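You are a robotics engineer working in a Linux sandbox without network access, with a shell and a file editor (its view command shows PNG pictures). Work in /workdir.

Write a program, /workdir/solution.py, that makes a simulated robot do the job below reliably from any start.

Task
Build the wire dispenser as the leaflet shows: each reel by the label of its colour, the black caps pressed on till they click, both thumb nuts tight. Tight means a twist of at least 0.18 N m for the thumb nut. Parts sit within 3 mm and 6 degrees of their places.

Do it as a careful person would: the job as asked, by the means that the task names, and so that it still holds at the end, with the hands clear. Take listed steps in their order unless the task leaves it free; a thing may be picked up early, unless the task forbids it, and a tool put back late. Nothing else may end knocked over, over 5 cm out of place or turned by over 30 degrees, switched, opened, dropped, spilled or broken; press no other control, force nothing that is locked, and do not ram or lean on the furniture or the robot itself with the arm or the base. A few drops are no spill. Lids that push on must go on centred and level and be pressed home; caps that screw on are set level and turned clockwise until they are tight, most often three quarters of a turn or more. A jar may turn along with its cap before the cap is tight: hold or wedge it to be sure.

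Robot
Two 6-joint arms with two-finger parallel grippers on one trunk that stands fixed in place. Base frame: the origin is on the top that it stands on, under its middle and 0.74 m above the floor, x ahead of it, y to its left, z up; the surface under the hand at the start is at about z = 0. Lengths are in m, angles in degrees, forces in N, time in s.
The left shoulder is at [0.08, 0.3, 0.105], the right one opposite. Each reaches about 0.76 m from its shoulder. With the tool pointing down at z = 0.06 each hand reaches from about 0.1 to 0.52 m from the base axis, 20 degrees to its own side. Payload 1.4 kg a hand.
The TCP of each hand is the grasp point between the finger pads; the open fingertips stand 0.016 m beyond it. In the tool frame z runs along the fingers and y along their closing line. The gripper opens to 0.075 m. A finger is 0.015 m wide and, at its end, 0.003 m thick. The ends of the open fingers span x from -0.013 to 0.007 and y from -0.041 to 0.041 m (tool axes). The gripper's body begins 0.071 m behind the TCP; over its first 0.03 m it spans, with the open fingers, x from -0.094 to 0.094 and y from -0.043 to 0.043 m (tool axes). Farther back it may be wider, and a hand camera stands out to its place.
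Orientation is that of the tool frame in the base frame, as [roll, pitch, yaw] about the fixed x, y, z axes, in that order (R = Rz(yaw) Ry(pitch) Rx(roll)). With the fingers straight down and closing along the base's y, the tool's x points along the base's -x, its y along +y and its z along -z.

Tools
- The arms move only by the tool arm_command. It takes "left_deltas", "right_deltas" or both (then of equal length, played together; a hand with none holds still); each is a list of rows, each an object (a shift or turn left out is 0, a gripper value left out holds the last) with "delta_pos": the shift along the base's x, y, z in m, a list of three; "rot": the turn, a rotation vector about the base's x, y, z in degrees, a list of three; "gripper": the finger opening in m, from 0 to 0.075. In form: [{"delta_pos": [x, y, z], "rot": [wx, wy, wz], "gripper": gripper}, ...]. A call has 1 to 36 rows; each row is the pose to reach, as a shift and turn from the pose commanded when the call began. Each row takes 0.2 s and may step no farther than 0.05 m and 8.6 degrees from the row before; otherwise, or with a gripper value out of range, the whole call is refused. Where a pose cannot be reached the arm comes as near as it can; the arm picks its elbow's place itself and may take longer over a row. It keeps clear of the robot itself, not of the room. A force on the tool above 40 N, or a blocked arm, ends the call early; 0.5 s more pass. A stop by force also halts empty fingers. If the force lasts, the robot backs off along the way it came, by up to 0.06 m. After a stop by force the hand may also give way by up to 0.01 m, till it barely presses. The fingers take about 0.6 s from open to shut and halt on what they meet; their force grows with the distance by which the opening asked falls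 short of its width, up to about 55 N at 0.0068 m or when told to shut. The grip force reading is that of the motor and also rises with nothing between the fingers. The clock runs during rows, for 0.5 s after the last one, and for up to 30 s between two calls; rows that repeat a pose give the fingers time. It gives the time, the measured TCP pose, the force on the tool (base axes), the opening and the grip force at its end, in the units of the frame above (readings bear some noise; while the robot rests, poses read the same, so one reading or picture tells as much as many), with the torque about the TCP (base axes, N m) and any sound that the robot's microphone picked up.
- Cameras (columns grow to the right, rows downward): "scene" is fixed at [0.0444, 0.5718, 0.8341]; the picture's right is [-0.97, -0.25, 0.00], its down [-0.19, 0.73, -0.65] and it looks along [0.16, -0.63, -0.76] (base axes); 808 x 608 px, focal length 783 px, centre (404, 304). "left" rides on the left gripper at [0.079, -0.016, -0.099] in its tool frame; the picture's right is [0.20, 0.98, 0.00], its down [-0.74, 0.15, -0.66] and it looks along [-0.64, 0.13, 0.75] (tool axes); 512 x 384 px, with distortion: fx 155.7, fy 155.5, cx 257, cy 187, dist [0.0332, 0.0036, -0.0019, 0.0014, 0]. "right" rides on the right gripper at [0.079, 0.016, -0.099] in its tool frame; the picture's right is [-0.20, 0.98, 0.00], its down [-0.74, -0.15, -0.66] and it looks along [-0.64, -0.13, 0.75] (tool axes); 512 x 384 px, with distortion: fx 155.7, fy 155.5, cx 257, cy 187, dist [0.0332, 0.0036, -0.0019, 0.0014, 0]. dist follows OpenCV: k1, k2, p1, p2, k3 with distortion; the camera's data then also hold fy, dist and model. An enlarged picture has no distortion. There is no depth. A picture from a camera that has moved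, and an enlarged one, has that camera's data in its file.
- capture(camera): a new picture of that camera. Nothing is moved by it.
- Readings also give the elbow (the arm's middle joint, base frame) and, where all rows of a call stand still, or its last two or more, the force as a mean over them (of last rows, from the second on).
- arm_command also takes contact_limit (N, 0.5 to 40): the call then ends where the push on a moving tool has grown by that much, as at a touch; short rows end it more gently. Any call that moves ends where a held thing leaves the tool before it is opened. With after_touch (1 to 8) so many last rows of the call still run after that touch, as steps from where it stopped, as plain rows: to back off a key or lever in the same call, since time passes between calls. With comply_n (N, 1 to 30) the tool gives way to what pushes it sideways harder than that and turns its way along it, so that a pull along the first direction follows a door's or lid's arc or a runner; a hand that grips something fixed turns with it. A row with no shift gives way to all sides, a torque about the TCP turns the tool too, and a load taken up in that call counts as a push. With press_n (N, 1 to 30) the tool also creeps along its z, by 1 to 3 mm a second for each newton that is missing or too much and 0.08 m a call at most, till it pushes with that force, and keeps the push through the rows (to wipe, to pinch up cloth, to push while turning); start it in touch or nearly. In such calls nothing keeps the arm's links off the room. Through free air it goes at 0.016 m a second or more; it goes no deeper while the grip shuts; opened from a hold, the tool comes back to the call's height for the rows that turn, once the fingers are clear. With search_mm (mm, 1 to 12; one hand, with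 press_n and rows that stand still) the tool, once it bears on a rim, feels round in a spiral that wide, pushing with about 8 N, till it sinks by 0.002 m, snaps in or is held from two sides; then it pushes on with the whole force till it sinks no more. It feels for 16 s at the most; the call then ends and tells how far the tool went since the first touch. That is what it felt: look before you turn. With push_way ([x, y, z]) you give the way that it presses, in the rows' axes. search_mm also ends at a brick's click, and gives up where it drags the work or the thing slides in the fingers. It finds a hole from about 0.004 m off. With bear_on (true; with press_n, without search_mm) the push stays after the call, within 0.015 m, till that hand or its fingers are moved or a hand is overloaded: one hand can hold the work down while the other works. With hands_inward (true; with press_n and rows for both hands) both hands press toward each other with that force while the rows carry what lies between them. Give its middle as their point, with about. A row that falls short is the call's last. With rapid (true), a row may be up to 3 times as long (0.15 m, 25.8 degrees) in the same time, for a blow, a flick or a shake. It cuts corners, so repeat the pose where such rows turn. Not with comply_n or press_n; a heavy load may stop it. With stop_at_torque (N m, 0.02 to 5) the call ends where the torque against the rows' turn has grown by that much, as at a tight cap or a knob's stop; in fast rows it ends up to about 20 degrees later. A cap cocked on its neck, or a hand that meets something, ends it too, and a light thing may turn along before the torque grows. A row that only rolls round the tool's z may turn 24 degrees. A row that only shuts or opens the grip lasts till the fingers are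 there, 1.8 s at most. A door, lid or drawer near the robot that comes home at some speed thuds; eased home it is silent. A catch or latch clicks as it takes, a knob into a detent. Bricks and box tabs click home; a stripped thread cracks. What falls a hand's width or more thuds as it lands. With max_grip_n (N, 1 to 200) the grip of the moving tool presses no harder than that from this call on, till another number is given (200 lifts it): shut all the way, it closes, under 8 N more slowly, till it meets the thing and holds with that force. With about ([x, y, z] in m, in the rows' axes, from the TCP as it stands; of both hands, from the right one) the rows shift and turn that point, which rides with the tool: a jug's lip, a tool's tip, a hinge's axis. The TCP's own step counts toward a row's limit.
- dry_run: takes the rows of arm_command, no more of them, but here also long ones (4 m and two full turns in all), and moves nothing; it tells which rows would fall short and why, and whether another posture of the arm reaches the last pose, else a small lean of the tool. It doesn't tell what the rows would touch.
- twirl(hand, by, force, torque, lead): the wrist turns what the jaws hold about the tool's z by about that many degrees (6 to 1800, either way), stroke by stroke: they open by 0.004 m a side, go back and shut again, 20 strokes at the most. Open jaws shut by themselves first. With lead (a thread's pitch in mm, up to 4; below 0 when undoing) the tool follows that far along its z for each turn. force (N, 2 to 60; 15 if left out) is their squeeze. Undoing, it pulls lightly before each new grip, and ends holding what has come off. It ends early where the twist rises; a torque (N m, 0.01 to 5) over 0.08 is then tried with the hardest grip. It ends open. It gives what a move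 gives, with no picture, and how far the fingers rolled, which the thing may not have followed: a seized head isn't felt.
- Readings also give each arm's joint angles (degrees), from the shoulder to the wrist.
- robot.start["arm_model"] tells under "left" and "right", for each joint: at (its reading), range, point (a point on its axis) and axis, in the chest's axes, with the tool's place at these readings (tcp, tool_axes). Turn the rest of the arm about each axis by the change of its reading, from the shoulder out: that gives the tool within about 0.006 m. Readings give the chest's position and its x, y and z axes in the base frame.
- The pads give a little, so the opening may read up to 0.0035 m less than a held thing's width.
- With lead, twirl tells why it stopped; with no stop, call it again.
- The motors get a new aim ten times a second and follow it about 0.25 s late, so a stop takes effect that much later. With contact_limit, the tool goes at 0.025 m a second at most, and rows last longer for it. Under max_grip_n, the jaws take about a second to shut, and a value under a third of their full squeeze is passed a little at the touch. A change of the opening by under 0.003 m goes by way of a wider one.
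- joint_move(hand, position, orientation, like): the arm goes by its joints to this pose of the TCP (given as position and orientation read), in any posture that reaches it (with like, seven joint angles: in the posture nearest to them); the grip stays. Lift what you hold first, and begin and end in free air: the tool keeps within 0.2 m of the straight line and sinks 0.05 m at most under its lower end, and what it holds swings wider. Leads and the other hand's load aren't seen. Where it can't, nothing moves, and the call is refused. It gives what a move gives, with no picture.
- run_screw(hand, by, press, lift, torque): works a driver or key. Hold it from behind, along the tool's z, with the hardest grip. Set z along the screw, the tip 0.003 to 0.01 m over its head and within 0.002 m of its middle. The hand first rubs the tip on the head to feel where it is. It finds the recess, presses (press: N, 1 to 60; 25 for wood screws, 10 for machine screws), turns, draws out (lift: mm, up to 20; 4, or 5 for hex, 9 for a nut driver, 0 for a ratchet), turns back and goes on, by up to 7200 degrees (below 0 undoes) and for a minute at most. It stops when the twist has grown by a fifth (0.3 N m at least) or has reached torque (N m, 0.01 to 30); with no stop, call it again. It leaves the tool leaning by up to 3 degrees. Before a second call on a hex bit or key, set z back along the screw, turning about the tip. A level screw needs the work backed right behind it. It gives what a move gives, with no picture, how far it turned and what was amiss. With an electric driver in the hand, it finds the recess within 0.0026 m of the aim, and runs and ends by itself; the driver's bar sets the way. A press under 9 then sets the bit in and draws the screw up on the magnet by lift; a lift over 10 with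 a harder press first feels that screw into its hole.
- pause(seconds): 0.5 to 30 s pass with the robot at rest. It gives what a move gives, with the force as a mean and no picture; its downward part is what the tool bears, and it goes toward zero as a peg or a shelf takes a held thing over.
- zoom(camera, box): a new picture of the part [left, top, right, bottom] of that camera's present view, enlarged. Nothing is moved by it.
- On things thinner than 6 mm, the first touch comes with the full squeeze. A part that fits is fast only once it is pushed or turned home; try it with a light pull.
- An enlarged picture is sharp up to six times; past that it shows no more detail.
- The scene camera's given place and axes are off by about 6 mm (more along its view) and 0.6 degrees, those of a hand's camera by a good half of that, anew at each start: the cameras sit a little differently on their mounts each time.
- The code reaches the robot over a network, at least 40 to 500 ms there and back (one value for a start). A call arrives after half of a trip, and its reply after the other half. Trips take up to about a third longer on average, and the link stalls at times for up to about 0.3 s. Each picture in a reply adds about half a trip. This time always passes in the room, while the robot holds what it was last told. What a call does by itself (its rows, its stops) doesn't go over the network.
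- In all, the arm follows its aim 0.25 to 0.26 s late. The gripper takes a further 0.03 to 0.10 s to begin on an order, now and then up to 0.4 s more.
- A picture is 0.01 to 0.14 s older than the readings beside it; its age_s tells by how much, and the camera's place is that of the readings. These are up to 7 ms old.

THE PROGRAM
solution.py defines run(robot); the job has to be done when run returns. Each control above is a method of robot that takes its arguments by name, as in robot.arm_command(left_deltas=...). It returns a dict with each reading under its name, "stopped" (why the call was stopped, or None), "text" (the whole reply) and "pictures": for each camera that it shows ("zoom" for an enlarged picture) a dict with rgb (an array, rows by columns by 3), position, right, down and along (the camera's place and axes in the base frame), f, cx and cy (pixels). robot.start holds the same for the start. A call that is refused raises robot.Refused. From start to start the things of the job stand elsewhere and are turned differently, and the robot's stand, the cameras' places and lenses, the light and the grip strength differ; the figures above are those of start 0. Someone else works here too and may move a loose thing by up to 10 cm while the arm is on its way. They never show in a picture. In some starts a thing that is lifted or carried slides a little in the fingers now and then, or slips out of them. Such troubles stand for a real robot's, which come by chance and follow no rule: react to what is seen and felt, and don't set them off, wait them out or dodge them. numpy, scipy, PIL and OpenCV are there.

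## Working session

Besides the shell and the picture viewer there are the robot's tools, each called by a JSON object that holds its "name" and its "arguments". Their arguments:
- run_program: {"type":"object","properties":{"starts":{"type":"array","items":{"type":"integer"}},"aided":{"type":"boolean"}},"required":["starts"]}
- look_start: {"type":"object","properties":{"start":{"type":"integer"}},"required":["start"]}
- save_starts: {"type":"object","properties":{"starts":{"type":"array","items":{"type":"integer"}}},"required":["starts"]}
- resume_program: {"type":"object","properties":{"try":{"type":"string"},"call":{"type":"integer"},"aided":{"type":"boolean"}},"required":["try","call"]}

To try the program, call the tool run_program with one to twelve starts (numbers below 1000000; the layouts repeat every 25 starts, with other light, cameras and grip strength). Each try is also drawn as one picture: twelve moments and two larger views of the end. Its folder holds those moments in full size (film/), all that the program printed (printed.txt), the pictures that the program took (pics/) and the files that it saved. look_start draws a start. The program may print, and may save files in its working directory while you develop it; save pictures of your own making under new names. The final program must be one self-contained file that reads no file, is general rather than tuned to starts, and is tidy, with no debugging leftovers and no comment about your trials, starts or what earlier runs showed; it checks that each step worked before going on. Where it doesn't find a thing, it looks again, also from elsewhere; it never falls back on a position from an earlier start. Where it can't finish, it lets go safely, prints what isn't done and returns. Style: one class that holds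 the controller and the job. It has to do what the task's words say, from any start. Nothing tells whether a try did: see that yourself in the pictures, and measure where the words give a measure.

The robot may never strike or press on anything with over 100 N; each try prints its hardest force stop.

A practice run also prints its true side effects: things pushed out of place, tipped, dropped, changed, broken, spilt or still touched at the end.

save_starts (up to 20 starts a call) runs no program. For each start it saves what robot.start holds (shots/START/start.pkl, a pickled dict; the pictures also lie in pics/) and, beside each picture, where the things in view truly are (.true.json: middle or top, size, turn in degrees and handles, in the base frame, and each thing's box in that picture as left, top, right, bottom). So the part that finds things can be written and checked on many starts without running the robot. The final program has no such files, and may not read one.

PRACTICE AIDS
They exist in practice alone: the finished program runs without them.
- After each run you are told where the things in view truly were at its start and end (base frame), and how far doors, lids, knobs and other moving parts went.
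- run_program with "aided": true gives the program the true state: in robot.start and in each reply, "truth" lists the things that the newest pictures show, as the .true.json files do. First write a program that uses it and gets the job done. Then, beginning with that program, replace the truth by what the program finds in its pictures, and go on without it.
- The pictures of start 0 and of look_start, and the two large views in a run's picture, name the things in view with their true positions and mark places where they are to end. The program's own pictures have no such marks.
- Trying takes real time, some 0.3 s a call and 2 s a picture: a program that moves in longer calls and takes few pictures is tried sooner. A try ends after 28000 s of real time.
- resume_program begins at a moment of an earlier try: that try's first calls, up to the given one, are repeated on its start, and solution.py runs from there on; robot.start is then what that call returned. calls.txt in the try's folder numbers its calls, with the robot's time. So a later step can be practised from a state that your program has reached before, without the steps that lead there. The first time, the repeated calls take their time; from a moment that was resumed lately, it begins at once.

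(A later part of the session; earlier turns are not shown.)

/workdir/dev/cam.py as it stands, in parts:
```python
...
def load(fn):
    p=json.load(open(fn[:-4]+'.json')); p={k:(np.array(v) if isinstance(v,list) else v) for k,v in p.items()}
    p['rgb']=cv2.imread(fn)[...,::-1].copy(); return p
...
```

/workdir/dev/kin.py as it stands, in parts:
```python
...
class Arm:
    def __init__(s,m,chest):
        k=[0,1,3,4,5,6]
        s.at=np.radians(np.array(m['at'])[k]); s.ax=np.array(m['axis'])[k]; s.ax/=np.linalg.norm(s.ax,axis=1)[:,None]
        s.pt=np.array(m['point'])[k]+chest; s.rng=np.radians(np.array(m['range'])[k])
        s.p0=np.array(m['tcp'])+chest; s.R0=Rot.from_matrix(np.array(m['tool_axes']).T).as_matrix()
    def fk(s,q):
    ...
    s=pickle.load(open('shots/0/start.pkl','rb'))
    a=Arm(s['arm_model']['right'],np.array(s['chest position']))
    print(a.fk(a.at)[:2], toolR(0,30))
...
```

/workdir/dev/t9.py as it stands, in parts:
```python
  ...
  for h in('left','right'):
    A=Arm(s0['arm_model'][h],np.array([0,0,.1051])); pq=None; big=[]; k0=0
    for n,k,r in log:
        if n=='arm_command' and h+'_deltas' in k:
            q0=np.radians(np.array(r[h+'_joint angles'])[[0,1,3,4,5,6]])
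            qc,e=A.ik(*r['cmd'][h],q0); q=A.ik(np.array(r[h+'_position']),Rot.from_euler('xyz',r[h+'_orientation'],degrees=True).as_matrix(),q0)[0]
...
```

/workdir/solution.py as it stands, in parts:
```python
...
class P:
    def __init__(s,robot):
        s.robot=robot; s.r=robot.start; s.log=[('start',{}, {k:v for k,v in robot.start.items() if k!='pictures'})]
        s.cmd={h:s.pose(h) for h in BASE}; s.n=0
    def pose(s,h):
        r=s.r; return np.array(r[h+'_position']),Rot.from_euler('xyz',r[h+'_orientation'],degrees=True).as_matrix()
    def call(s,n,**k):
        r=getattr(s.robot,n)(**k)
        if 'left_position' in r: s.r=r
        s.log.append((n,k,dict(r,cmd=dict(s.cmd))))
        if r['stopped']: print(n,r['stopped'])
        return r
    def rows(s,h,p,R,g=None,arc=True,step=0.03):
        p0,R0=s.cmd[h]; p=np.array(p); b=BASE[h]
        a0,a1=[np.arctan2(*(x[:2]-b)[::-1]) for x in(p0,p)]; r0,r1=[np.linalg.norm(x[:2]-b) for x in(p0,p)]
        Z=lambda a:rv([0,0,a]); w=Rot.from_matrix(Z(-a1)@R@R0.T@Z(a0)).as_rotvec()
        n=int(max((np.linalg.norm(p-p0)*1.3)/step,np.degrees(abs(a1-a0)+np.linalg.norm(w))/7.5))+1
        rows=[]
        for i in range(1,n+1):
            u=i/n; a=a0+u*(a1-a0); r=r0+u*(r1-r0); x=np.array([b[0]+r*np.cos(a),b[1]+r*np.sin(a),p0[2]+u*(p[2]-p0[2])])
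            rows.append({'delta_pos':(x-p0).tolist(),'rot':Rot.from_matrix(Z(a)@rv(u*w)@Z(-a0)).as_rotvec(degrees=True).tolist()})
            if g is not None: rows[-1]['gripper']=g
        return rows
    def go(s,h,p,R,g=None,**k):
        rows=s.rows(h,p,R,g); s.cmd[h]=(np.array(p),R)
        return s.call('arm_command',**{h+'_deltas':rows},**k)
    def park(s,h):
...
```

```bash
cd /workdir
mkdir -p src; cat > src/a_geometry.py <<'E'
"""Builds the wire dispenser shown on the leaflet.

The scene camera gives a map of the table.  Each arm is calibrated against the dispenser's
base, then fetches parts under its hand camera and lines them up with their pins by sight.
Lengths are in metres, poses are 4 x 4 matrices in the base frame.
"""
import itertools
from types import SimpleNamespace

import cv2
import numpy as np
from scipy.spatial.transform import Rotation

UP = np.array([0.0, 0.0, 1.0])
HANDS = ("right", "left")
JOINTS = [0, 1, 3, 4, 5, 6]                 # the entries of a joint reading that are real joints

# The hand, in tool axes.
FULL_OPENING = 0.075
FINGERTIP = np.array([0.007, 0.0, 0.016])   # midway between the tip corners that the camera sees

# The dispenser's base.  Its frame lies in the middle of its top face, x towards the spindles.
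BASE_TOP = 0.015
BASE_HALF = (0.095, 0.130)
SPINDLES = [(0.049, y) for y in (0.085, 0.0, -0.085)]
PINS = [(-0.041, 0.0), (-0.064, 0.0293), (-0.064, -0.0293)]
STUDS = [(-0.052, 0.062), (-0.052, -0.062)]
SCREWS = [(x, y) for x in (-0.083, 0.083) for y in (-0.118, 0.118)]
LABEL_X, LABEL_HALF = 0.003, (0.0086, 0.031)
COLLAR_RADIUS, COLLAR_TOP = 0.008, 0.015


# ---------------------------------------------------------------- geometry and kinematics

def turn(vector):
    return cv2.Rodrigues(np.asarray(vector, float))[0]


def turn_vector(rotation):
    return Rotation.from_matrix(rotation).as_rotvec()


def frame(position=(0, 0, 0), rotation=np.eye(3)):
    pose = np.eye(4)
    pose[:3, :3], pose[:3, 3] = rotation, position
    return pose


def level_frame(position, yaw=0.0):
    return frame(position, turn(UP * np.radians(yaw)))


def yaw_of(pose):
    return np.degrees(np.arctan2(pose[1, 0], pose[0, 0]))


def tilt_of(pose):
    return np.degrees(np.arccos(np.clip(pose[2, 2], -1, 1)))


def place(pose, points):
    return np.asarray(points) @ pose[:3, :3].T + pose[:3, 3]


def nudged(pose, step, pivot):
    """The pose shifted by step[:3] and turned by step[3:] about the pivot."""
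    rotation = turn(step[3:])
    return frame(pivot + step[:3] - rotation @ pivot, rotation) @ pose


def raised(pose, height):
    return frame(UP * height) @ pose


def tool_rotation(heading, lean):
    """Fingers down, leaning towards the heading, with the hand camera on the other side."""
    return turn(UP * np.radians(heading)) @ turn([0, -np.radians(lean), 0]) @ np.diag([-1.0, 1, -1])


def forward(arm, angles):
    """The tool pose and each joint's axis and point at these joint angles."""
    motion, axes, points = np.eye(4), [], []
    for axis, point, change in zip(arm.axes, arm.points, angles - arm.home_angles):
        axes.append(motion[:3, :3] @ axis)
        points.append(motion[:3, :3] @ point + motion[:3, 3])
        rotation = turn(axis * change)
        motion = motion @ frame(point - rotation @ point, rotation)
    return motion @ arm.home_pose, np.array(axes), np.array(points)


def joint_twists(axes, points, pivot):
    return np.vstack([np.cross(axes, pivot - points).T, axes.T])


def inverse(arm, pose, angles=None):
    """Joint angles for a tool pose, whatever the joint limits; None beyond the arm's length."""
    if angles is None:
        angles = arm.home_angles.copy()
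        out = pose[:2, 3] - arm.points[0, :2]
        azimuth = np.arctan2(out[1], out[0])
        roll = (np.arctan2(-pose[0, 1], pose[1, 1]) - azimuth + np.pi) % (2 * np.pi) - np.pi
        angles[:] = azimuth * arm.axes[0, 2], 0.4, 1.3, 1.3, np.pi / 2, roll * arm.axes[5, 2]
    weight = np.array([1, 1, 1, 0.2, 0.2, 0.2])
    for _ in range(14):
        now, axes, points = forward(arm, angles)
        spin = cv2.Rodrigues(pose[:3, :3] @ now[:3, :3].T)[0].ravel()
        error = np.r_[pose[:3, 3] - now[:3, 3], spin] * weight
        if np.abs(error).max() < 1e-5:
            return angles
        jacobian = joint_twists(axes, points, now[:3, 3]) * weight[:, None]
        step = np.linalg.solve(jacobian.T @ jacobian + 1e-6 * np.eye(6), jacobian.T @ error)
        angles = angles + step * min(1.0, 0.5 / np.abs(step).max())
    return None


def reaches(arm, pose):
    """Whether the arm can truly take this pose, with some room left in every joint."""
    angles = inverse(arm, pose)
    if angles is None:
        return False
    angles, margin = angles - arm.offsets, np.radians([5, 5, 16, 2.5, 8, 6])
    return bool(np.all(angles > arm.limits[:, 0] + margin) and np.all(angles < arm.limits[:, 1] - margin))


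def azimuth_of(arm, point):
    out = point[:2] - arm.points[0, :2]
    return np.degrees(np.arctan2(out[1], out[0]))


E
cat > src/b_vision.py <<'E'
# ---------------------------------------------------------------- pictures

def picture_pose(picture):
    axes = np.array([picture["right"], picture["down"], picture["along"]]).T
    return frame(picture["position"], Rotation.from_matrix(axes).as_matrix())


def make_view(picture, pose):
    return SimpleNamespace(rgb=picture["rgb"].astype(np.float32), pose=pose, lens=picture.get("dist"),
                           focal=np.array([picture["f"], picture.get("fy", picture["f"])]),
                           centre=np.array([picture["cx"], picture["cy"]]) - 0.5)


def project(view, points):
    local = (points - view.pose[:3, 3]) @ view.pose[:3, :3]
    flat = np.clip(local[..., :2] / np.maximum(local[..., 2:], 1e-4), -9, 9)
    if view.lens is not None:
        k1, k2, p1, p2 = view.lens[:4]
        x, y = flat[..., 0], flat[..., 1]
        r2 = x * x + y * y
        gain = 1 + k1 * r2 + k2 * r2 * r2
        flat = np.stack([x * gain + 2 * p1 * x * y + p2 * (r2 + 2 * x * x),
                         y * gain + 2 * p2 * x * y + p1 * (r2 + 2 * y * y)], -1)
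    return np.clip(flat * view.focal + view.centre, -9999, 9999)


def sample(view, pixels):
    """Colours at a two-dimensional array of pixels; NaN outside the picture."""
    pixels = pixels.astype(np.float32)
    return cv2.remap(view.rgb, pixels[..., 0], pixels[..., 1], cv2.INTER_LINEAR, borderValue=(np.nan,) * 3)


def ground_grid(centre, half, height, step):
    xs, ys = (centre[k] + np.arange(-half[k], half[k] + step / 2, step) for k in (0, 1))
    return np.stack([*np.meshgrid(xs, ys, indexing="ij"), np.full((len(xs), len(ys)), height)], -1)


def top_view(view, grid):
    return sample(view, project(view, grid))


def table_colour(colours):
    """The commonest colour among those that could be the table's pale wood."""
    colours = colours.reshape(-1, 3)
    red, green, blue = colours.T
    pale = (red > 1.25 * blue) & (green > 0.72 * red) & (green < 1.08 * red) & (red > 60)
    return np.median(colours[pale], 0) if pale.sum() > 200 else None


def shades(colours, table):
    """Logarithms of brightness, redness and blueness, each relative to the table."""
    logs = np.log((np.nan_to_num(colours, nan=0.0) + 4) / (table + 4))
    return np.stack([logs[..., 1], logs[..., 0] - logs[..., 1], logs[..., 2] - logs[..., 1]], -1)


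# ---------------------------------------------------------------- fitting outlines to edges

CONTRAST = {"blue": (-1, 0, 1), "green": (-1, 1, 0), "red": (1, -1, 0), "metal": (-0.3, 0, 1)}


def circle(centre, radius, count):
    angles = np.arange(count) * 2 * np.pi / count
    outward = np.c_[np.cos(angles), np.sin(angles), np.zeros(count)]
    return np.asarray(centre) + radius * outward, outward


def rectangle(centre, half, step):
    points, outward = [], []
    for axis, side in itertools.product((0, 1), (-1, 1)):
        normal, along = np.eye(3)[axis] * side, np.eye(3)[1 - axis]
        reach = half[1 - axis] - 0.002
        for shift in np.linspace(-reach, reach, int(2 * reach / step) + 2):
            points.append(np.asarray(centre) + normal * half[axis] + along * shift)
            outward.append(normal)
    return np.array(points), np.array(outward)


def outline(*curves):
    """Joins curves (points, outward directions, colour weights that fall outwards)."""
    return SimpleNamespace(points=np.vstack([c[0] for c in curves]), outward=np.vstack([c[1] for c in curves]),
                           contrast=np.vstack([np.tile(c[2], (len(c[0]), 1)) for c in curves]).astype(float))


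def base_outline(labels):
    curves = [(*rectangle((LABEL_X, y, 0.0003), LABEL_HALF, 0.003), CONTRAST[colour])
              for colour, (_, y) in zip(labels, SPINDLES)]
    curves += [(*circle((x, y, 0.0005), 0.004, 16), CONTRAST["metal"]) for x, y in SCREWS]
    curves += [(*circle((x, y, COLLAR_TOP), COLLAR_RADIUS, 24), CONTRAST["metal"]) for x, y in STUDS]
    return outline(*curves)


def find_edges(view, shape, pose, reach):
    """For each outline point, the strongest edge within reach along its normal in the picture.

    Returns edge pixels, normals, pixels per metre and which points have an edge at all.
    """
    pixels = project(view, place(pose, shape.points))
    along = project(view, place(pose, shape.points + 1e-4 * np.cross(shape.outward, UP))) - pixels
    normals = along[:, ::-1] * [-1, 1] / (np.linalg.norm(along, axis=1, keepdims=True) + 1e-12)
    scale = ((project(view, place(pose, shape.points + 1e-4 * shape.outward)) - pixels) * normals).sum(1) / 1e-4
    normals, scale = normals * np.sign(scale)[:, None], np.abs(scale) + 1e-6
    span = np.clip(reach * scale, 2, 30)
    count = int(2 * span.max()) + 4
    steps = np.arange(-count, count + 1) * 0.5
    colours = sample(view, pixels[:, None] + steps[None, :, None] * normals[:, None])
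    drop = np.nan_to_num(colours[:, :-4] + colours[:, 1:-3] - colours[:, 3:-1] - colours[:, 4:]) / 2
    drop /= np.nan_to_num(colours[:, 2:-2]).mean((1, 2), keepdims=True) + 10
    either_way = ~shape.contrast.any(1, keepdims=True)
    strength = np.where(either_way, np.linalg.norm(drop, axis=2), (drop * shape.contrast[:, None]).sum(2))
    steps, rows = steps[2:-2], np.arange(len(pixels))
    best = np.where(np.abs(steps) <= span[:, None], strength, -9).argmax(1)
    before, peak, after = (strength[rows, best + k] for k in (-1, 0, 1))
    shift = steps[best] + 0.5 * np.clip(0.5 * (before - after) / np.minimum(before - 2 * peak + after, -1e-6), -0.5, 0.5)
    found = (peak > 0.06) & (peak >= before) & (peak >= after) & np.isfinite(colours[:, count, 0])
    return pixels + shift[:, None] * normals, normals, scale, found


def fit_outline(views, shape, guess, pivot, doubt, reaches_out, start=None):
    """Fits an outline's pose to the views.

    doubt holds the guess's standard deviations (shifts of the pivot, then turns).  The result
    has the pose, its covariance and which outline points lie on an edge.
    """
    prior, step = np.diag(np.asarray(doubt, float) ** -2), np.zeros(6) if start is None else start.copy()
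    for reach in reaches_out:
        edges = [find_edges(view, shape, nudged(guess, step, pivot), reach) for view in views]
        pixel = np.concatenate([1 / edge[2] for edge in edges])
        found = np.concatenate([edge[3] for edge in edges])
        noise = 0.5 * pixel + 0.00005

        def misses(at):
            points = place(nudged(guess, at, pivot), shape.points)
            return pixel * np.concatenate([((project(view, points) - edge[0]) * edge[1]).sum(1)
                                           for view, edge in zip(views, edges)])

        miss = misses(step)
        jacobian = np.array([(misses(step + 1e-6 * axis) - miss) / 1e-6 for axis in np.eye(6)]).T
        for _ in range(4):
            weight = found / (1 + (miss / np.maximum(noise, reach / 4)) ** 2) ** 2 / (2 * noise + reach / 4) ** 2
            information = jacobian.T @ (jacobian * weight[:, None]) + prior
            change = -np.linalg.solve(information, jacobian.T @ (weight * miss) + prior @ step)
            step, miss = step + change, miss + jacobian @ change
    on_edge = (found & (np.abs(miss) < 2 * noise)).reshape(len(views), -1).any(0)
    return SimpleNamespace(pose=nudged(guess, step, pivot), on_edge=on_edge, pivot=pivot,
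                           covariance=np.linalg.inv(information - prior + 1e-3 * prior))


# ---------------------------------------------------------------- finding the dispenser's base

def label_maps(colours, table):
    _, redness, blueness = np.moveaxis(shades(colours, table), -1, 0)
    return {"blue": np.clip((blueness - 0.6) * 4, 0, 1) * (redness < -0.3),
            "green": np.clip((-redness - 0.4) * 4, 0, 1) * (blueness < 0.45),
            "red": np.clip((redness - 0.5) * 4, 0, 1) * (blueness > 0.1)}


def match_labels(view, table, centre, half, yaws, orders):
    """The best match of the row of three labels: its score, level pose and order of colours."""
    step = 0.002
    grid = ground_grid(centre, np.add(half, 0.13), BASE_TOP, step)
    maps = {name: cv2.dilate(m.astype(np.float32), np.ones((2, 2))) for name, m in label_maps(top_view(view, grid), table).items()}
    best = (-np.inf, None, None)
    for yaw in yaws:
        scores = {}
        for slot, (_, y) in enumerate(SPINDLES):
            corners = [(LABEL_X + a * LABEL_HALF[0], y + b * LABEL_HALF[1], 0) for a, b in ((1, 1), (1, -1), (-1, -1), (-1, 1))]
            mask = np.zeros((131, 131), np.float32)
            cv2.fillPoly(mask, [np.round(place(level_frame((0, 0, 0), yaw), corners)[:, 1::-1] / step + 65).astype(np.int32)], 1)
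            mask = (1.7 * mask - 0.7 * cv2.dilate(mask, np.ones((9, 9)))) / mask.sum()
            for colour in {order[slot] for order in orders}:
                scores[slot, colour] = cv2.matchTemplate(maps[colour], mask, cv2.TM_CCORR)
        for order in orders:
            _, score, _, (column, row) = cv2.minMaxLoc(sum(scores[key] for key in enumerate(order)) / 3)
            if score > best[0]:
                best = (score, level_frame(grid[row + 65, column + 65], yaw), order)
    return best


def find_fingertips(view, opening):
    """The point FINGERTIP in camera axes, from a view in tool axes; None if the tips are unclear."""
    brightness = cv2.GaussianBlur(view.rgb[..., 0], (0, 0), 1.0)
    across = np.array([0, opening / 2 + 0.001, 0])
    rays = []
    for side in (1, -1):
        tip, shaft = project(view, FINGERTIP + side * across + np.array([[0, 0, 0], [-0.003, side * 0.006, -0.03]]))
        column, row = np.round(shaft).astype(int)
        if not (4 < row < brightness.shape[0] - 4 and 4 < column < brightness.shape[1] - 4):
            return None
        dark = np.median(brightness[row - 4:row + 5, column - 4:column + 5])
        light = np.percentile(brightness[:max(int(tip[1]), 20)], 30)
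        mask = cv2.morphologyEx((brightness < (dark + light) / 2).astype(np.uint8), cv2.MORPH_OPEN, np.ones((3, 3)))
        parts = cv2.connectedComponents(mask)[1]
        pixels = np.argwhere(parts == parts[row, column])[:, ::-1]
        pixels = pixels[np.linalg.norm(pixels - tip, axis=1) < 0.016 * view.focal[0] / 0.14]
        if not mask[row, column] or light < 1.5 * dark or len(pixels) < 50:
            return None
        extent = pixels @ ((tip - shaft) / np.linalg.norm(tip - shaft))
        end = pixels[extent > extent.max() - 3]
        if len(end) > 45:
            return None
        rays.append(np.r_[(end.mean(0) - view.centre) / view.focal, 1])
    depths = np.linalg.lstsq(np.c_[rays[0], -rays[1]], 2 * across @ view.pose[:3, :3], rcond=None)[0]
    middle = (depths[0] * rays[0] + depths[1] * rays[1]) / 2
    return middle if np.linalg.norm(place(view.pose, middle) - FINGERTIP) < 0.015 else None


E
cat > src/d_robot.py <<'E'
# ---------------------------------------------------------------- the controller and the job

class DispenserBuilder:
    """Drives the robot through the leaflet's steps.  A step that cannot be done raises RuntimeError."""

    def __init__(self, robot):
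        self.robot, self.reading = robot, robot.start
        self.arms = {hand: self.describe_arm(hand) for hand in HANDS}
        self.lenses = {name: make_view(picture, np.eye(4)) for name, picture in robot.start["pictures"].items()}
        self.scene_shift = np.zeros(3)      # corrects the scene camera's given place
        self.tables = {}                    # the table's colour in each camera
        self.base = self.base_guess = self.labels = self.base_shape = None
        self.sightings = []                 # hand camera fits of the base, for calibration

    # ------------------------------------------------------------ readings and motion

    def describe_arm(self, hand):
        model, chest = self.robot.start["arm_model"][hand], np.array(self.robot.start["chest position"])
        axes = np.array(model["axis"])[JOINTS]
        home = frame(model["tcp"] + chest, Rotation.from_matrix(np.array(model["tool_axes"]).T).as_matrix())
        mount = np.linalg.inv(home) @ picture_pose(self.robot.start["pictures"][hand])
        return SimpleNamespace(
            axes=axes / np.linalg.norm(axes, axis=1, keepdims=True), points=np.array(model["point"])[JOINTS] + chest,
            home_angles=np.radians(model["at"])[JOINTS], home_pose=home, limits=np.radians(model["range"])[JOINTS],
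            given_mount=mount, mount=mount, mount_turn=np.zeros(3), offsets=np.zeros(6), calibrated=False, parked=False)

    def call(self, control, **arguments):
        reply = getattr(self.robot, control)(**arguments)
        if "left_position" in reply:
            self.reading = reply
        return reply

    def read_pose(self, hand):
        rotation = Rotation.from_euler("xyz", self.reading[hand + "_orientation"], degrees=True)
        return frame(self.reading[hand + "_position"], rotation.as_matrix())

    def true_angles(self, hand, pose=None):
        """Calibrated joint angles.  They come from the pose, which is read more finely than they are."""
        arm, coarse = self.arms[hand], np.radians(self.reading[hand + "_joint angles"])[JOINTS]
        angles = inverse(arm, self.read_pose(hand) if pose is None else pose, coarse)
        return (coarse if angles is None else angles) + arm.offsets

    def tool(self, hand):
        return forward(self.arms[hand], self.true_angles(hand))[0]

    def opening(self, hand):
        return self.reading[hand + "_width"]

    def move(self, hand, *poses, opening=None, stride=0.03, **options):
        """Moves the tool through true poses, never dipping below the straight line between two."""
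        arm, angles = self.arms[hand], self.true_angles(hand)
        arm.parked, path = False, []
        start = forward(arm, angles - arm.offsets)[0]
        for pose in poses:
            here, goal = forward(arm, angles)[0], inverse(arm, pose)
            if goal is None:
                raise RuntimeError(f"the {hand} arm cannot reach {pose[:3, 3].round(3)}")
            length, change = np.linalg.norm(pose[:3, 3] - here[:3, 3]), np.abs(goal - angles)
            sweep = np.degrees(change[0] + change[4] + change[5] + abs((goal - angles)[1:4].sum()))
            count = int(max(length * 1.2 / stride, sweep / 8, np.degrees(change[0]) * 0.012 / stride)) + 1
            for share in np.arange(1, count + 1) / count:
                between = angles + share * (goal - angles)
                straight = here[:3, 3] + share * (pose[:3, 3] - here[:3, 3])
                error = straight - forward(arm, between)[0][:3, 3]
                path.append(frame(error if length < 0.13 else UP * max(error[2], 0)) @ forward(arm, between - arm.offsets)[0])
            angles = goal
        for first in range(0, len(path), 36):
            rows = [{"delta_pos": (pose[:3, 3] - start[:3, 3]).tolist(),
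                     "rot": np.degrees(turn_vector(pose[:3, :3] @ start[:3, :3].T)).tolist()} for pose in path[first:first + 36]]
            if opening is not None:
                rows[0]["gripper"] = float(opening)
            reply = self.call("arm_command", **{hand + "_deltas": rows}, **options)
            if reply["stopped"]:
                break
            start = path[first:first + 36][-1]
        return reply

    def shift(self, hand, offset, **options):
        return self.move(hand, frame(offset) @ self.tool(hand), **options)

    def settle(self, hand, pose, tolerance=0.0007):
        """Works against the joints' friction until the fingertips are where the pose puts them."""
        for _ in range(5):
            error = place(pose, FINGERTIP) - place(self.tool(hand), FINGERTIP)
            if np.linalg.norm(error) < tolerance:
                break
            self.shift(hand, error)

    def grip(self, hand, opening, **options):
        return self.call("arm_command", **{hand + "_deltas": [{"gripper": float(opening)}]}, **options)

    def overhead(self, hand, pose, height):
        """The pose with its fingertips at this height at least, drawn in where the arm is too short."""
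        arm = self.arms[hand]
        pose = raised(pose, max(height - place(pose, FINGERTIP)[2], 0))
        inward = np.r_[arm.points[0, :2] - pose[:2, 3], 0]
        for _ in range(15):
            if reaches(arm, pose):
                break
            pose = frame(0.008 * inward / np.linalg.norm(inward)) @ pose
        return pose

    def travel(self, hand, pose, opening=None, height=0.09):
        """Goes up, across and down to the pose, with the other arm out of the way."""
        self.park(HANDS[1 - HANDS.index(hand)])
        way = [self.overhead(hand, self.tool(hand), height), self.overhead(hand, pose, height), pose]
        if self.move(hand, *way, opening=opening)["stopped"]:
            self.move(hand, *way[1:])

    def park(self, hand):
        arm = self.arms[hand]
        if not arm.parked:
            heading = 110.0 * np.sign(arm.points[0, 1])
            spot = place(level_frame(arm.points[0] * [1, 1, 0], heading), (0.27, 0, 0.15))
            self.move(hand, self.overhead(hand, self.tool(hand), 0.11), frame(spot, tool_rotation(heading, 8)), stride=0.04)
            arm.parked = True

    # ------------------------------------------------------------ looking

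    def look(self, camera, points=None):
        """A view with the camera's true pose; enlarged around the points, if any are given."""
        if points is None:
            picture = self.call("capture", camera=camera)["pictures"][camera]
        else:
            lens = self.lenses[camera]
            lens.pose = self.camera_pose(camera)
            size, pixels = np.array(lens.rgb.shape[1::-1]), project(lens, np.asarray(points).reshape(-1, 3))
            low, high = np.clip(pixels.min(0), 0, size), np.clip(pixels.max(0), 0, size)
            half = size / 2 * np.clip(((high - low) / size).max(), 1 / 6, 0.95)
            middle = np.clip((low + high) / 2, half, size - half)
            box = np.r_[middle - half, middle + half].round().astype(int).tolist()
            picture = self.call("zoom", camera=camera, box=box)["pictures"]["zoom"]
        view = make_view(picture, self.camera_pose(camera, picture))
        if camera in HANDS:
            view.angles = self.true_angles(camera, self.pictured_pose(camera, picture)) - self.arms[camera].offsets
        return view

    def pictured_pose(self, hand, picture):
        return picture_pose(picture) @ np.linalg.inv(self.arms[hand].given_mount)

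    def camera_pose(self, camera, picture=None):
        if camera not in HANDS:
            return frame(self.scene_shift) @ picture_pose(self.robot.start["pictures"][camera])
        arm = self.arms[camera]
        return forward(arm, self.true_angles(camera, picture and self.pictured_pose(camera, picture)))[0] @ arm.mount

    def base_corners(self, margin=0.0):
        return place(self.base, [(a * (BASE_HALF[0] + margin), b * (BASE_HALF[1] + margin), 0) for a in (-1, 1) for b in (-1, 1)])

    # ------------------------------------------------------------ the base and calibration

    def find_base(self):
        """Finds the base and the order of its labels with the scene camera."""
        view = self.look("scene")
        self.tables["scene"] = table_colour(top_view(view, ground_grid((0.3, 0), (0.2, 0.35), 0, 0.005)))
        orders = list(itertools.permutations(("blue", "green", "red")))
        score, self.base, self.labels = match_labels(view, self.tables["scene"], (0.38, -0.05), (0.15, 0.4), range(-30, 31, 5), orders)
        self.base_shape = base_outline(self.labels)
        view = self.look("scene", self.base_corners(0.02))
        fit = fit_outline([view], self.base_shape, self.base, self.base[:3, 3], [0.01, 0.01, 1e-5, 1e-5, 1e-5, 0.1], (0.005, 0.003, 0.002, 0.001))
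        print("base", score, self.labels, fit.on_edge.sum(), fit.pose[:3, 3], yaw_of(fit.pose))
        self.base = self.base_guess = fit.pose

    def sight_base(self, hand, views, rough=False):
        """The base's pose as these views of one moment show it, or None.  Good fits refine the calibration."""
        pivot = place(forward(self.arms[hand], views[0].angles + self.arms[hand].offsets)[0], FINGERTIP)
        if rough:
            yaws = yaw_of(self.base) + np.arange(-8, 9, 2)
            guess = match_labels(views[0], self.tables[hand], self.base[:3, 3], (0.04, 0.04), yaws, [self.labels])[1]
            fit = fit_outline(views, self.base_shape, guess, guess[:3, 3], [0.01] * 3 + [0.06] * 3, (0.008, 0.008, 0.005, 0.003, 0.002, 0.001))
            fit = fit_outline(views, self.base_shape, fit.pose, pivot, [0.01] * 3 + [0.06] * 3, (0.003, 0.002, 0.001, 0.001))
        else:
            fit = fit_outline(views, self.base_shape, self.base, pivot, [0.002] * 3 + [0.008] * 3, (0.003, 0.002, 0.001, 0.001))
        spread = np.sqrt(np.diag(fit.covariance))
        print("sight", hand, rough, fit.on_edge.sum(), fit.on_edge[-112:].sum(), (spread * 1000).round(2), ((fit.pose - self.base)[:3, 3] * 1000).round(1), np.degrees(turn_vector(fit.pose[:3, :3] @ self.base[:3, :3].T)).round(2))
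        if fit.on_edge.sum() < (150 if rough else 50) or spread[:3].max() > 0.002:
            return None
        self.sightings.append(SimpleNamespace(
            hand=hand, angles=views[0].angles, camera=np.linalg.inv(fit.pose) @ views[0].pose,
            weight=np.linalg.inv(fit.covariance + np.diag([0.0005] * 3 + [0.002] * 3) ** 2)))
        return fit.pose

    def solve_calibration(self):
        """Fits the base's pose, the joints' offsets and the cameras' turns to all sightings."""
        doubt = np.r_[0.015, 0.015, 0.001, 0.02, np.tile([0.03] * 6 + [0.005] * 3, 2)]
        for _ in range(4):
            origin = self.base[:3, 3]
            state = np.concatenate([origin - self.base_guess[:3, 3], [np.radians(yaw_of(self.base) - yaw_of(self.base_guess))]]
                                   + [np.r_[arm.offsets, arm.mount_turn] for arm in self.arms.values()])
            information, pull = np.diag(doubt ** -2), -state / doubt ** 2
            for sighting in self.sightings:
                arm, first = self.arms[sighting.hand], 4 + 9 * HANDS.index(sighting.hand)
                tool, axes, points = forward(arm, sighting.angles + arm.offsets)
                tip, gap = place(tool, FINGERTIP), self.base @ sighting.camera @ np.linalg.inv(tool @ arm.mount)
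                error = np.r_[place(gap, tip) - tip, turn_vector(gap[:3, :3])]
                jacobian = np.zeros((6, len(state)))
                jacobian[:3, :3], jacobian[:, 3] = -np.eye(3), -np.r_[np.cross(UP, tip - origin), UP]
                jacobian[:, first:first + 6], jacobian[3:, first + 6:first + 9] = joint_twists(axes, points, tip), tool[:3, :3]
                weight = sighting.weight / max(1.0, np.sqrt(error @ sighting.weight @ error) / 4)
                information += jacobian.T @ weight @ jacobian
                pull += jacobian.T @ weight @ error
            step = np.linalg.solve(information, pull)
            self.base = nudged(self.base, np.r_[step[:3], UP * step[3]], origin)
            for arm, change in zip(self.arms.values(), step[4:].reshape(2, 9)):
                arm.offsets, arm.mount_turn = arm.offsets + change[:6], arm.mount_turn + change[6:]
                arm.mount = nudged(arm.mount, np.r_[0, 0, 0, change[6:]], FINGERTIP)

    def calibration_poses(self, hand):
        """Varied poses from which the hand camera sees the whole base."""
        arm, middle, poses = self.arms[hand], self.base[:3, 3], []
        for back, side, swing, lean in ((0.06, 0, 0, 5), (0.02, 0.06, -50, 10), (0.02, -0.06, 50, 10), (0.04, 0, 0, 24),
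                                        (0.14, 0, 0, -3), (0.07, -0.09, 65, 0), (0.07, 0.09, -65, 0)):
            heading = azimuth_of(arm, middle)
            spot = place(level_frame(middle * [1, 1, 0], heading), (-back, side, 0.115))
            poses.append(self.overhead(hand, frame(spot, tool_rotation(heading + swing, lean)), 0.1))
        return [pose for pose in poses if reaches(arm, pose)]

    def calibrate(self, hand):
        """Learns where the arm and its fingers truly are by looking at the base from several sides."""
        arm, brightest, tips = self.arms[hand], None, None
        for pose in self.calibration_poses(hand):
            self.travel(hand, pose, opening=FULL_OPENING)
            wide = self.look(hand)
            if self.tables.get(hand) is None:
                self.tables[hand] = table_colour(top_view(wide, ground_grid(pose[:3, 3], (0.2, 0.25), 0, 0.004)))
            seen = sum(sighting.hand == hand for sighting in self.sightings)
            self.sight_base(hand, [self.look(hand, self.base_corners(0.01)), wide], rough=True)
            if tips is None:
                picture = self.call("zoom", camera=hand, box=[176, 130, 336, 250])["pictures"]["zoom"]
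                view = make_view(picture, arm.given_mount)
                view.rgb = brightest = view.rgb if brightest is None else np.maximum(brightest, view.rgb)
                tips = find_fingertips(view, self.opening(hand)) if seen >= 2 else None
                if tips is not None:
                    print("tips", hand, ((place(arm.given_mount, tips) - FINGERTIP) * 1000).round(1))
                    arm.mount = frame(FINGERTIP - place(arm.mount, tips)) @ arm.mount
            self.solve_calibration()
        print("calibrated", hand, np.degrees(arm.offsets).round(2), np.degrees(arm.mount_turn).round(2), self.base[:3, 3].round(4), yaw_of(self.base))
        if tips is None or sum(sighting.hand == hand for sighting in self.sightings) < 3:
            raise RuntimeError(f"the {hand} arm could not be calibrated")
        arm.calibrated = True

E
cat > dev/hook.py <<'E'

# ---- practice logging
import pickle as _pickle, traceback as _tb
_LOG=[]; _NOTES=[]
_call=DispenserBuilder.call
def _logged(self,control,**k):
    r=_call(self,control,**k)
    rr=dict(r); rr['pictures']={c:{a:b for a,b in p.items() if a!='rgb'} for c,p in r['pictures'].items()}
    _LOG.append((control,k,rr))
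    extra=[l for l in r['text'].split('\n') if not l.startswith(('left_','right_','chest','time','left joints','right joints'))]
    if control not in('zoom','capture') and (extra or r['stopped']): print(f'  #{len(_LOG)} t={r.get("time")} {control}:',r['stopped'],' | '.join(extra)[:400])
    return r
DispenserBuilder.call=_logged
def note(**k): _NOTES.append(dict(k,call=len(_LOG)))
_run=run
def run(robot):
    np.set_printoptions(suppress=True,linewidth=200)
    try: _run(robot)
    except Exception: print(_tb.format_exc())
    finally:
        st={k:v for k,v in robot.start.items()}
        _pickle.dump((st,_LOG,_NOTES),open('log.pkl','wb'))
        import sys; print('.'*1500)
E
cat > dev/build.py <<'E'
import sys,glob
src=''.join(open(f).read() for f in sorted(glob.glob('/workdir/src/*.py')))
for f in sys.argv[1:]: src+=open('/workdir/dev/'+f+'.py').read()
open('/workdir/solution.py','w').write(src); compile(src,'solution.py','exec')
E
cat > dev/probe1.py <<'E'

def run(robot):
    s=DispenserBuilder(robot)
    for h in HANDS: s.park(h)
    s.find_base()
    truth=s.call('capture',camera='scene')['truth']
    note(what='scenebase',base=s.base,view=None); s.look('scene',s.base_corners(0.0))
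    for c in [(-.052,.03),(-.052,-.03),(.049,.045),(.049,-.045)]:
        s.look('scene',place(s.base,[(c[0]+a,c[1]+b,0.02) for a in(-.02,.02) for b in(-.055,.055)]))
    for h in ('left','right'): s.calibrate(h)
    for name,H,D,clear in (('roller',.014,.024,.002),('cap',.016,.022,.004),('nut',.014,.026,.004),('washer',.008,.04,.0015),('reel',.03,.056,.002)):
        T=[t for t in truth if name in t['name'] and 'guard' not in t['name']]
        opts=[(np.linalg.norm(np.array(t['centre'])[:2]-s.arms[h].points[0,:2]),h,np.array(t['centre'])*[1,1,0]) for t in T for h in HANDS]
        opts=[o for o in opts if o[0]>.17 and (o[1]=='right' or name in('washer','reel'))]
        d,h,c=min(opts,key=lambda o:o[0]); arm=s.arms[h]
        lean=0 if name in('roller','nut') else 18
        R=tool_rotation(azimuth_of(arm,c),lean); x0=.005*lean/40
        G=frame(c+UP*(clear+(.007-x0)*np.sin(np.radians(lean)))-R@[x0,0,.016],R)
        box=lambda c,r:[c+[a*r,b*r,z] for a in(-1,1) for b in(-1,1) for z in(0,H)]
        s.travel(h,raised(G,H+.025),opening=min(D+.022,.075)); s.settle(h,raised(G,H+.025),.001)
        v=s.look(h,box(c,D/2+.01)); note(what='table',name=name,c=c,pose=v.pose,hand=h)
        s.move(h,raised(G,.004),stride=.012); s.settle(h,G)
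        print(name,h,'at grasp',((s.tool(h)-G)[:3,3]*1000).round(1),s.reading[h+'_ft_force'])
        v=s.look(h,box(c,D/2+.01)); note(what='down',name=name,c=c,pose=v.pose,hand=h)
        s.grip(h,0,max_grip_n=30); print(' width',s.opening(h),s.reading[h+'_grasp_force'],((s.tool(h)-G)[:3,3]*1000).round(1))
        rel=np.linalg.inv(s.tool(h))@frame(c)
        s.shift(h,UP*.06); print(' width',s.opening(h),s.reading[h+'_grasp_force'])
        c2=(s.tool(h)@rel)[:3,3]
        v=s.look(h,box(c2,D/2+.005)); note(what='held',name=name,c=c2,pose=v.pose,hand=h)
        if lean==0 or name=='cap':
            over=frame(s.base[:3,3]*[1,1,0]+[-.03,0,.075])
            s.travel(h,frame(over[:3,3]-tool_rotation(azimuth_of(arm,over[:3,3]),lean)@rel[:3,3],tool_rotation(azimuth_of(arm,over[:3,3]),lean)) if lean else s.overhead(h,frame(over[:3,3]+UP*.015,tool_rotation(azimuth_of(arm,over[:3,3]),0)),.07))
            c2=(s.tool(h)@rel)[:3,3]
            v=s.look(h,box(c2,D/2+.005)); note(what='held',name=name,c=c2,pose=v.pose,hand=h)
            s.travel(h,raised(G,.03))
        s.move(h,raised(G,.003),stride=.012); s.settle(h,G); s.grip(h,D+.012); s.shift(h,UP*.05)
    for h in HANDS: s.park(h)
E
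python3 dev/build.py probe1 hook; cat > dev/fake.py <<'E'
import pickle,sys,numpy as np
sys.path.insert(0,'/workdir')
import solution as S
class R:
    start=pickle.load(open('/workdir/shots/8/start.pkl','rb'))
s=S.DispenserBuilder(R())
for h in S.HANDS:
    print(s.arms[h].mount.round(4))
    s.base=S.frame([.375,-.25,.015]); print([p[:3,3].round(3) for p in s.calibration_poses(h)])
E
python3 dev/fake.py
```

```text
[[-2.028e-01 -7.387e-01 -6.428e-01  7.960e-02]
 [ 9.792e-01 -1.536e-01 -1.325e-01  1.590e-02]
 [-9.000e-04 -6.563e-01  7.545e-01 -9.960e-02]
 [ 0.000e+00  0.000e+00  0.000e+00  1.000e+00]]
[array([ 0.316, -0.259,  0.117]), array([ 0.346, -0.194,  0.117]), array([ 0.365, -0.312,  0.117]), array([ 0.335, -0.256,  0.117]), array([ 0.237, -0.272,  0.116]), array([ 0.32 , -0.35 ,  0.116]), array([ 0.292, -0.172,  0.116])]
[[ 0.2028 -0.7388 -0.6427  0.0793]
 [ 0.9792  0.1523  0.1339 -0.0171]
 [-0.0011 -0.6565  0.7543 -0.099 ]
 [ 0.      0.      0.      1.    ]]
[array([ 0.319, -0.153,  0.117])]
```

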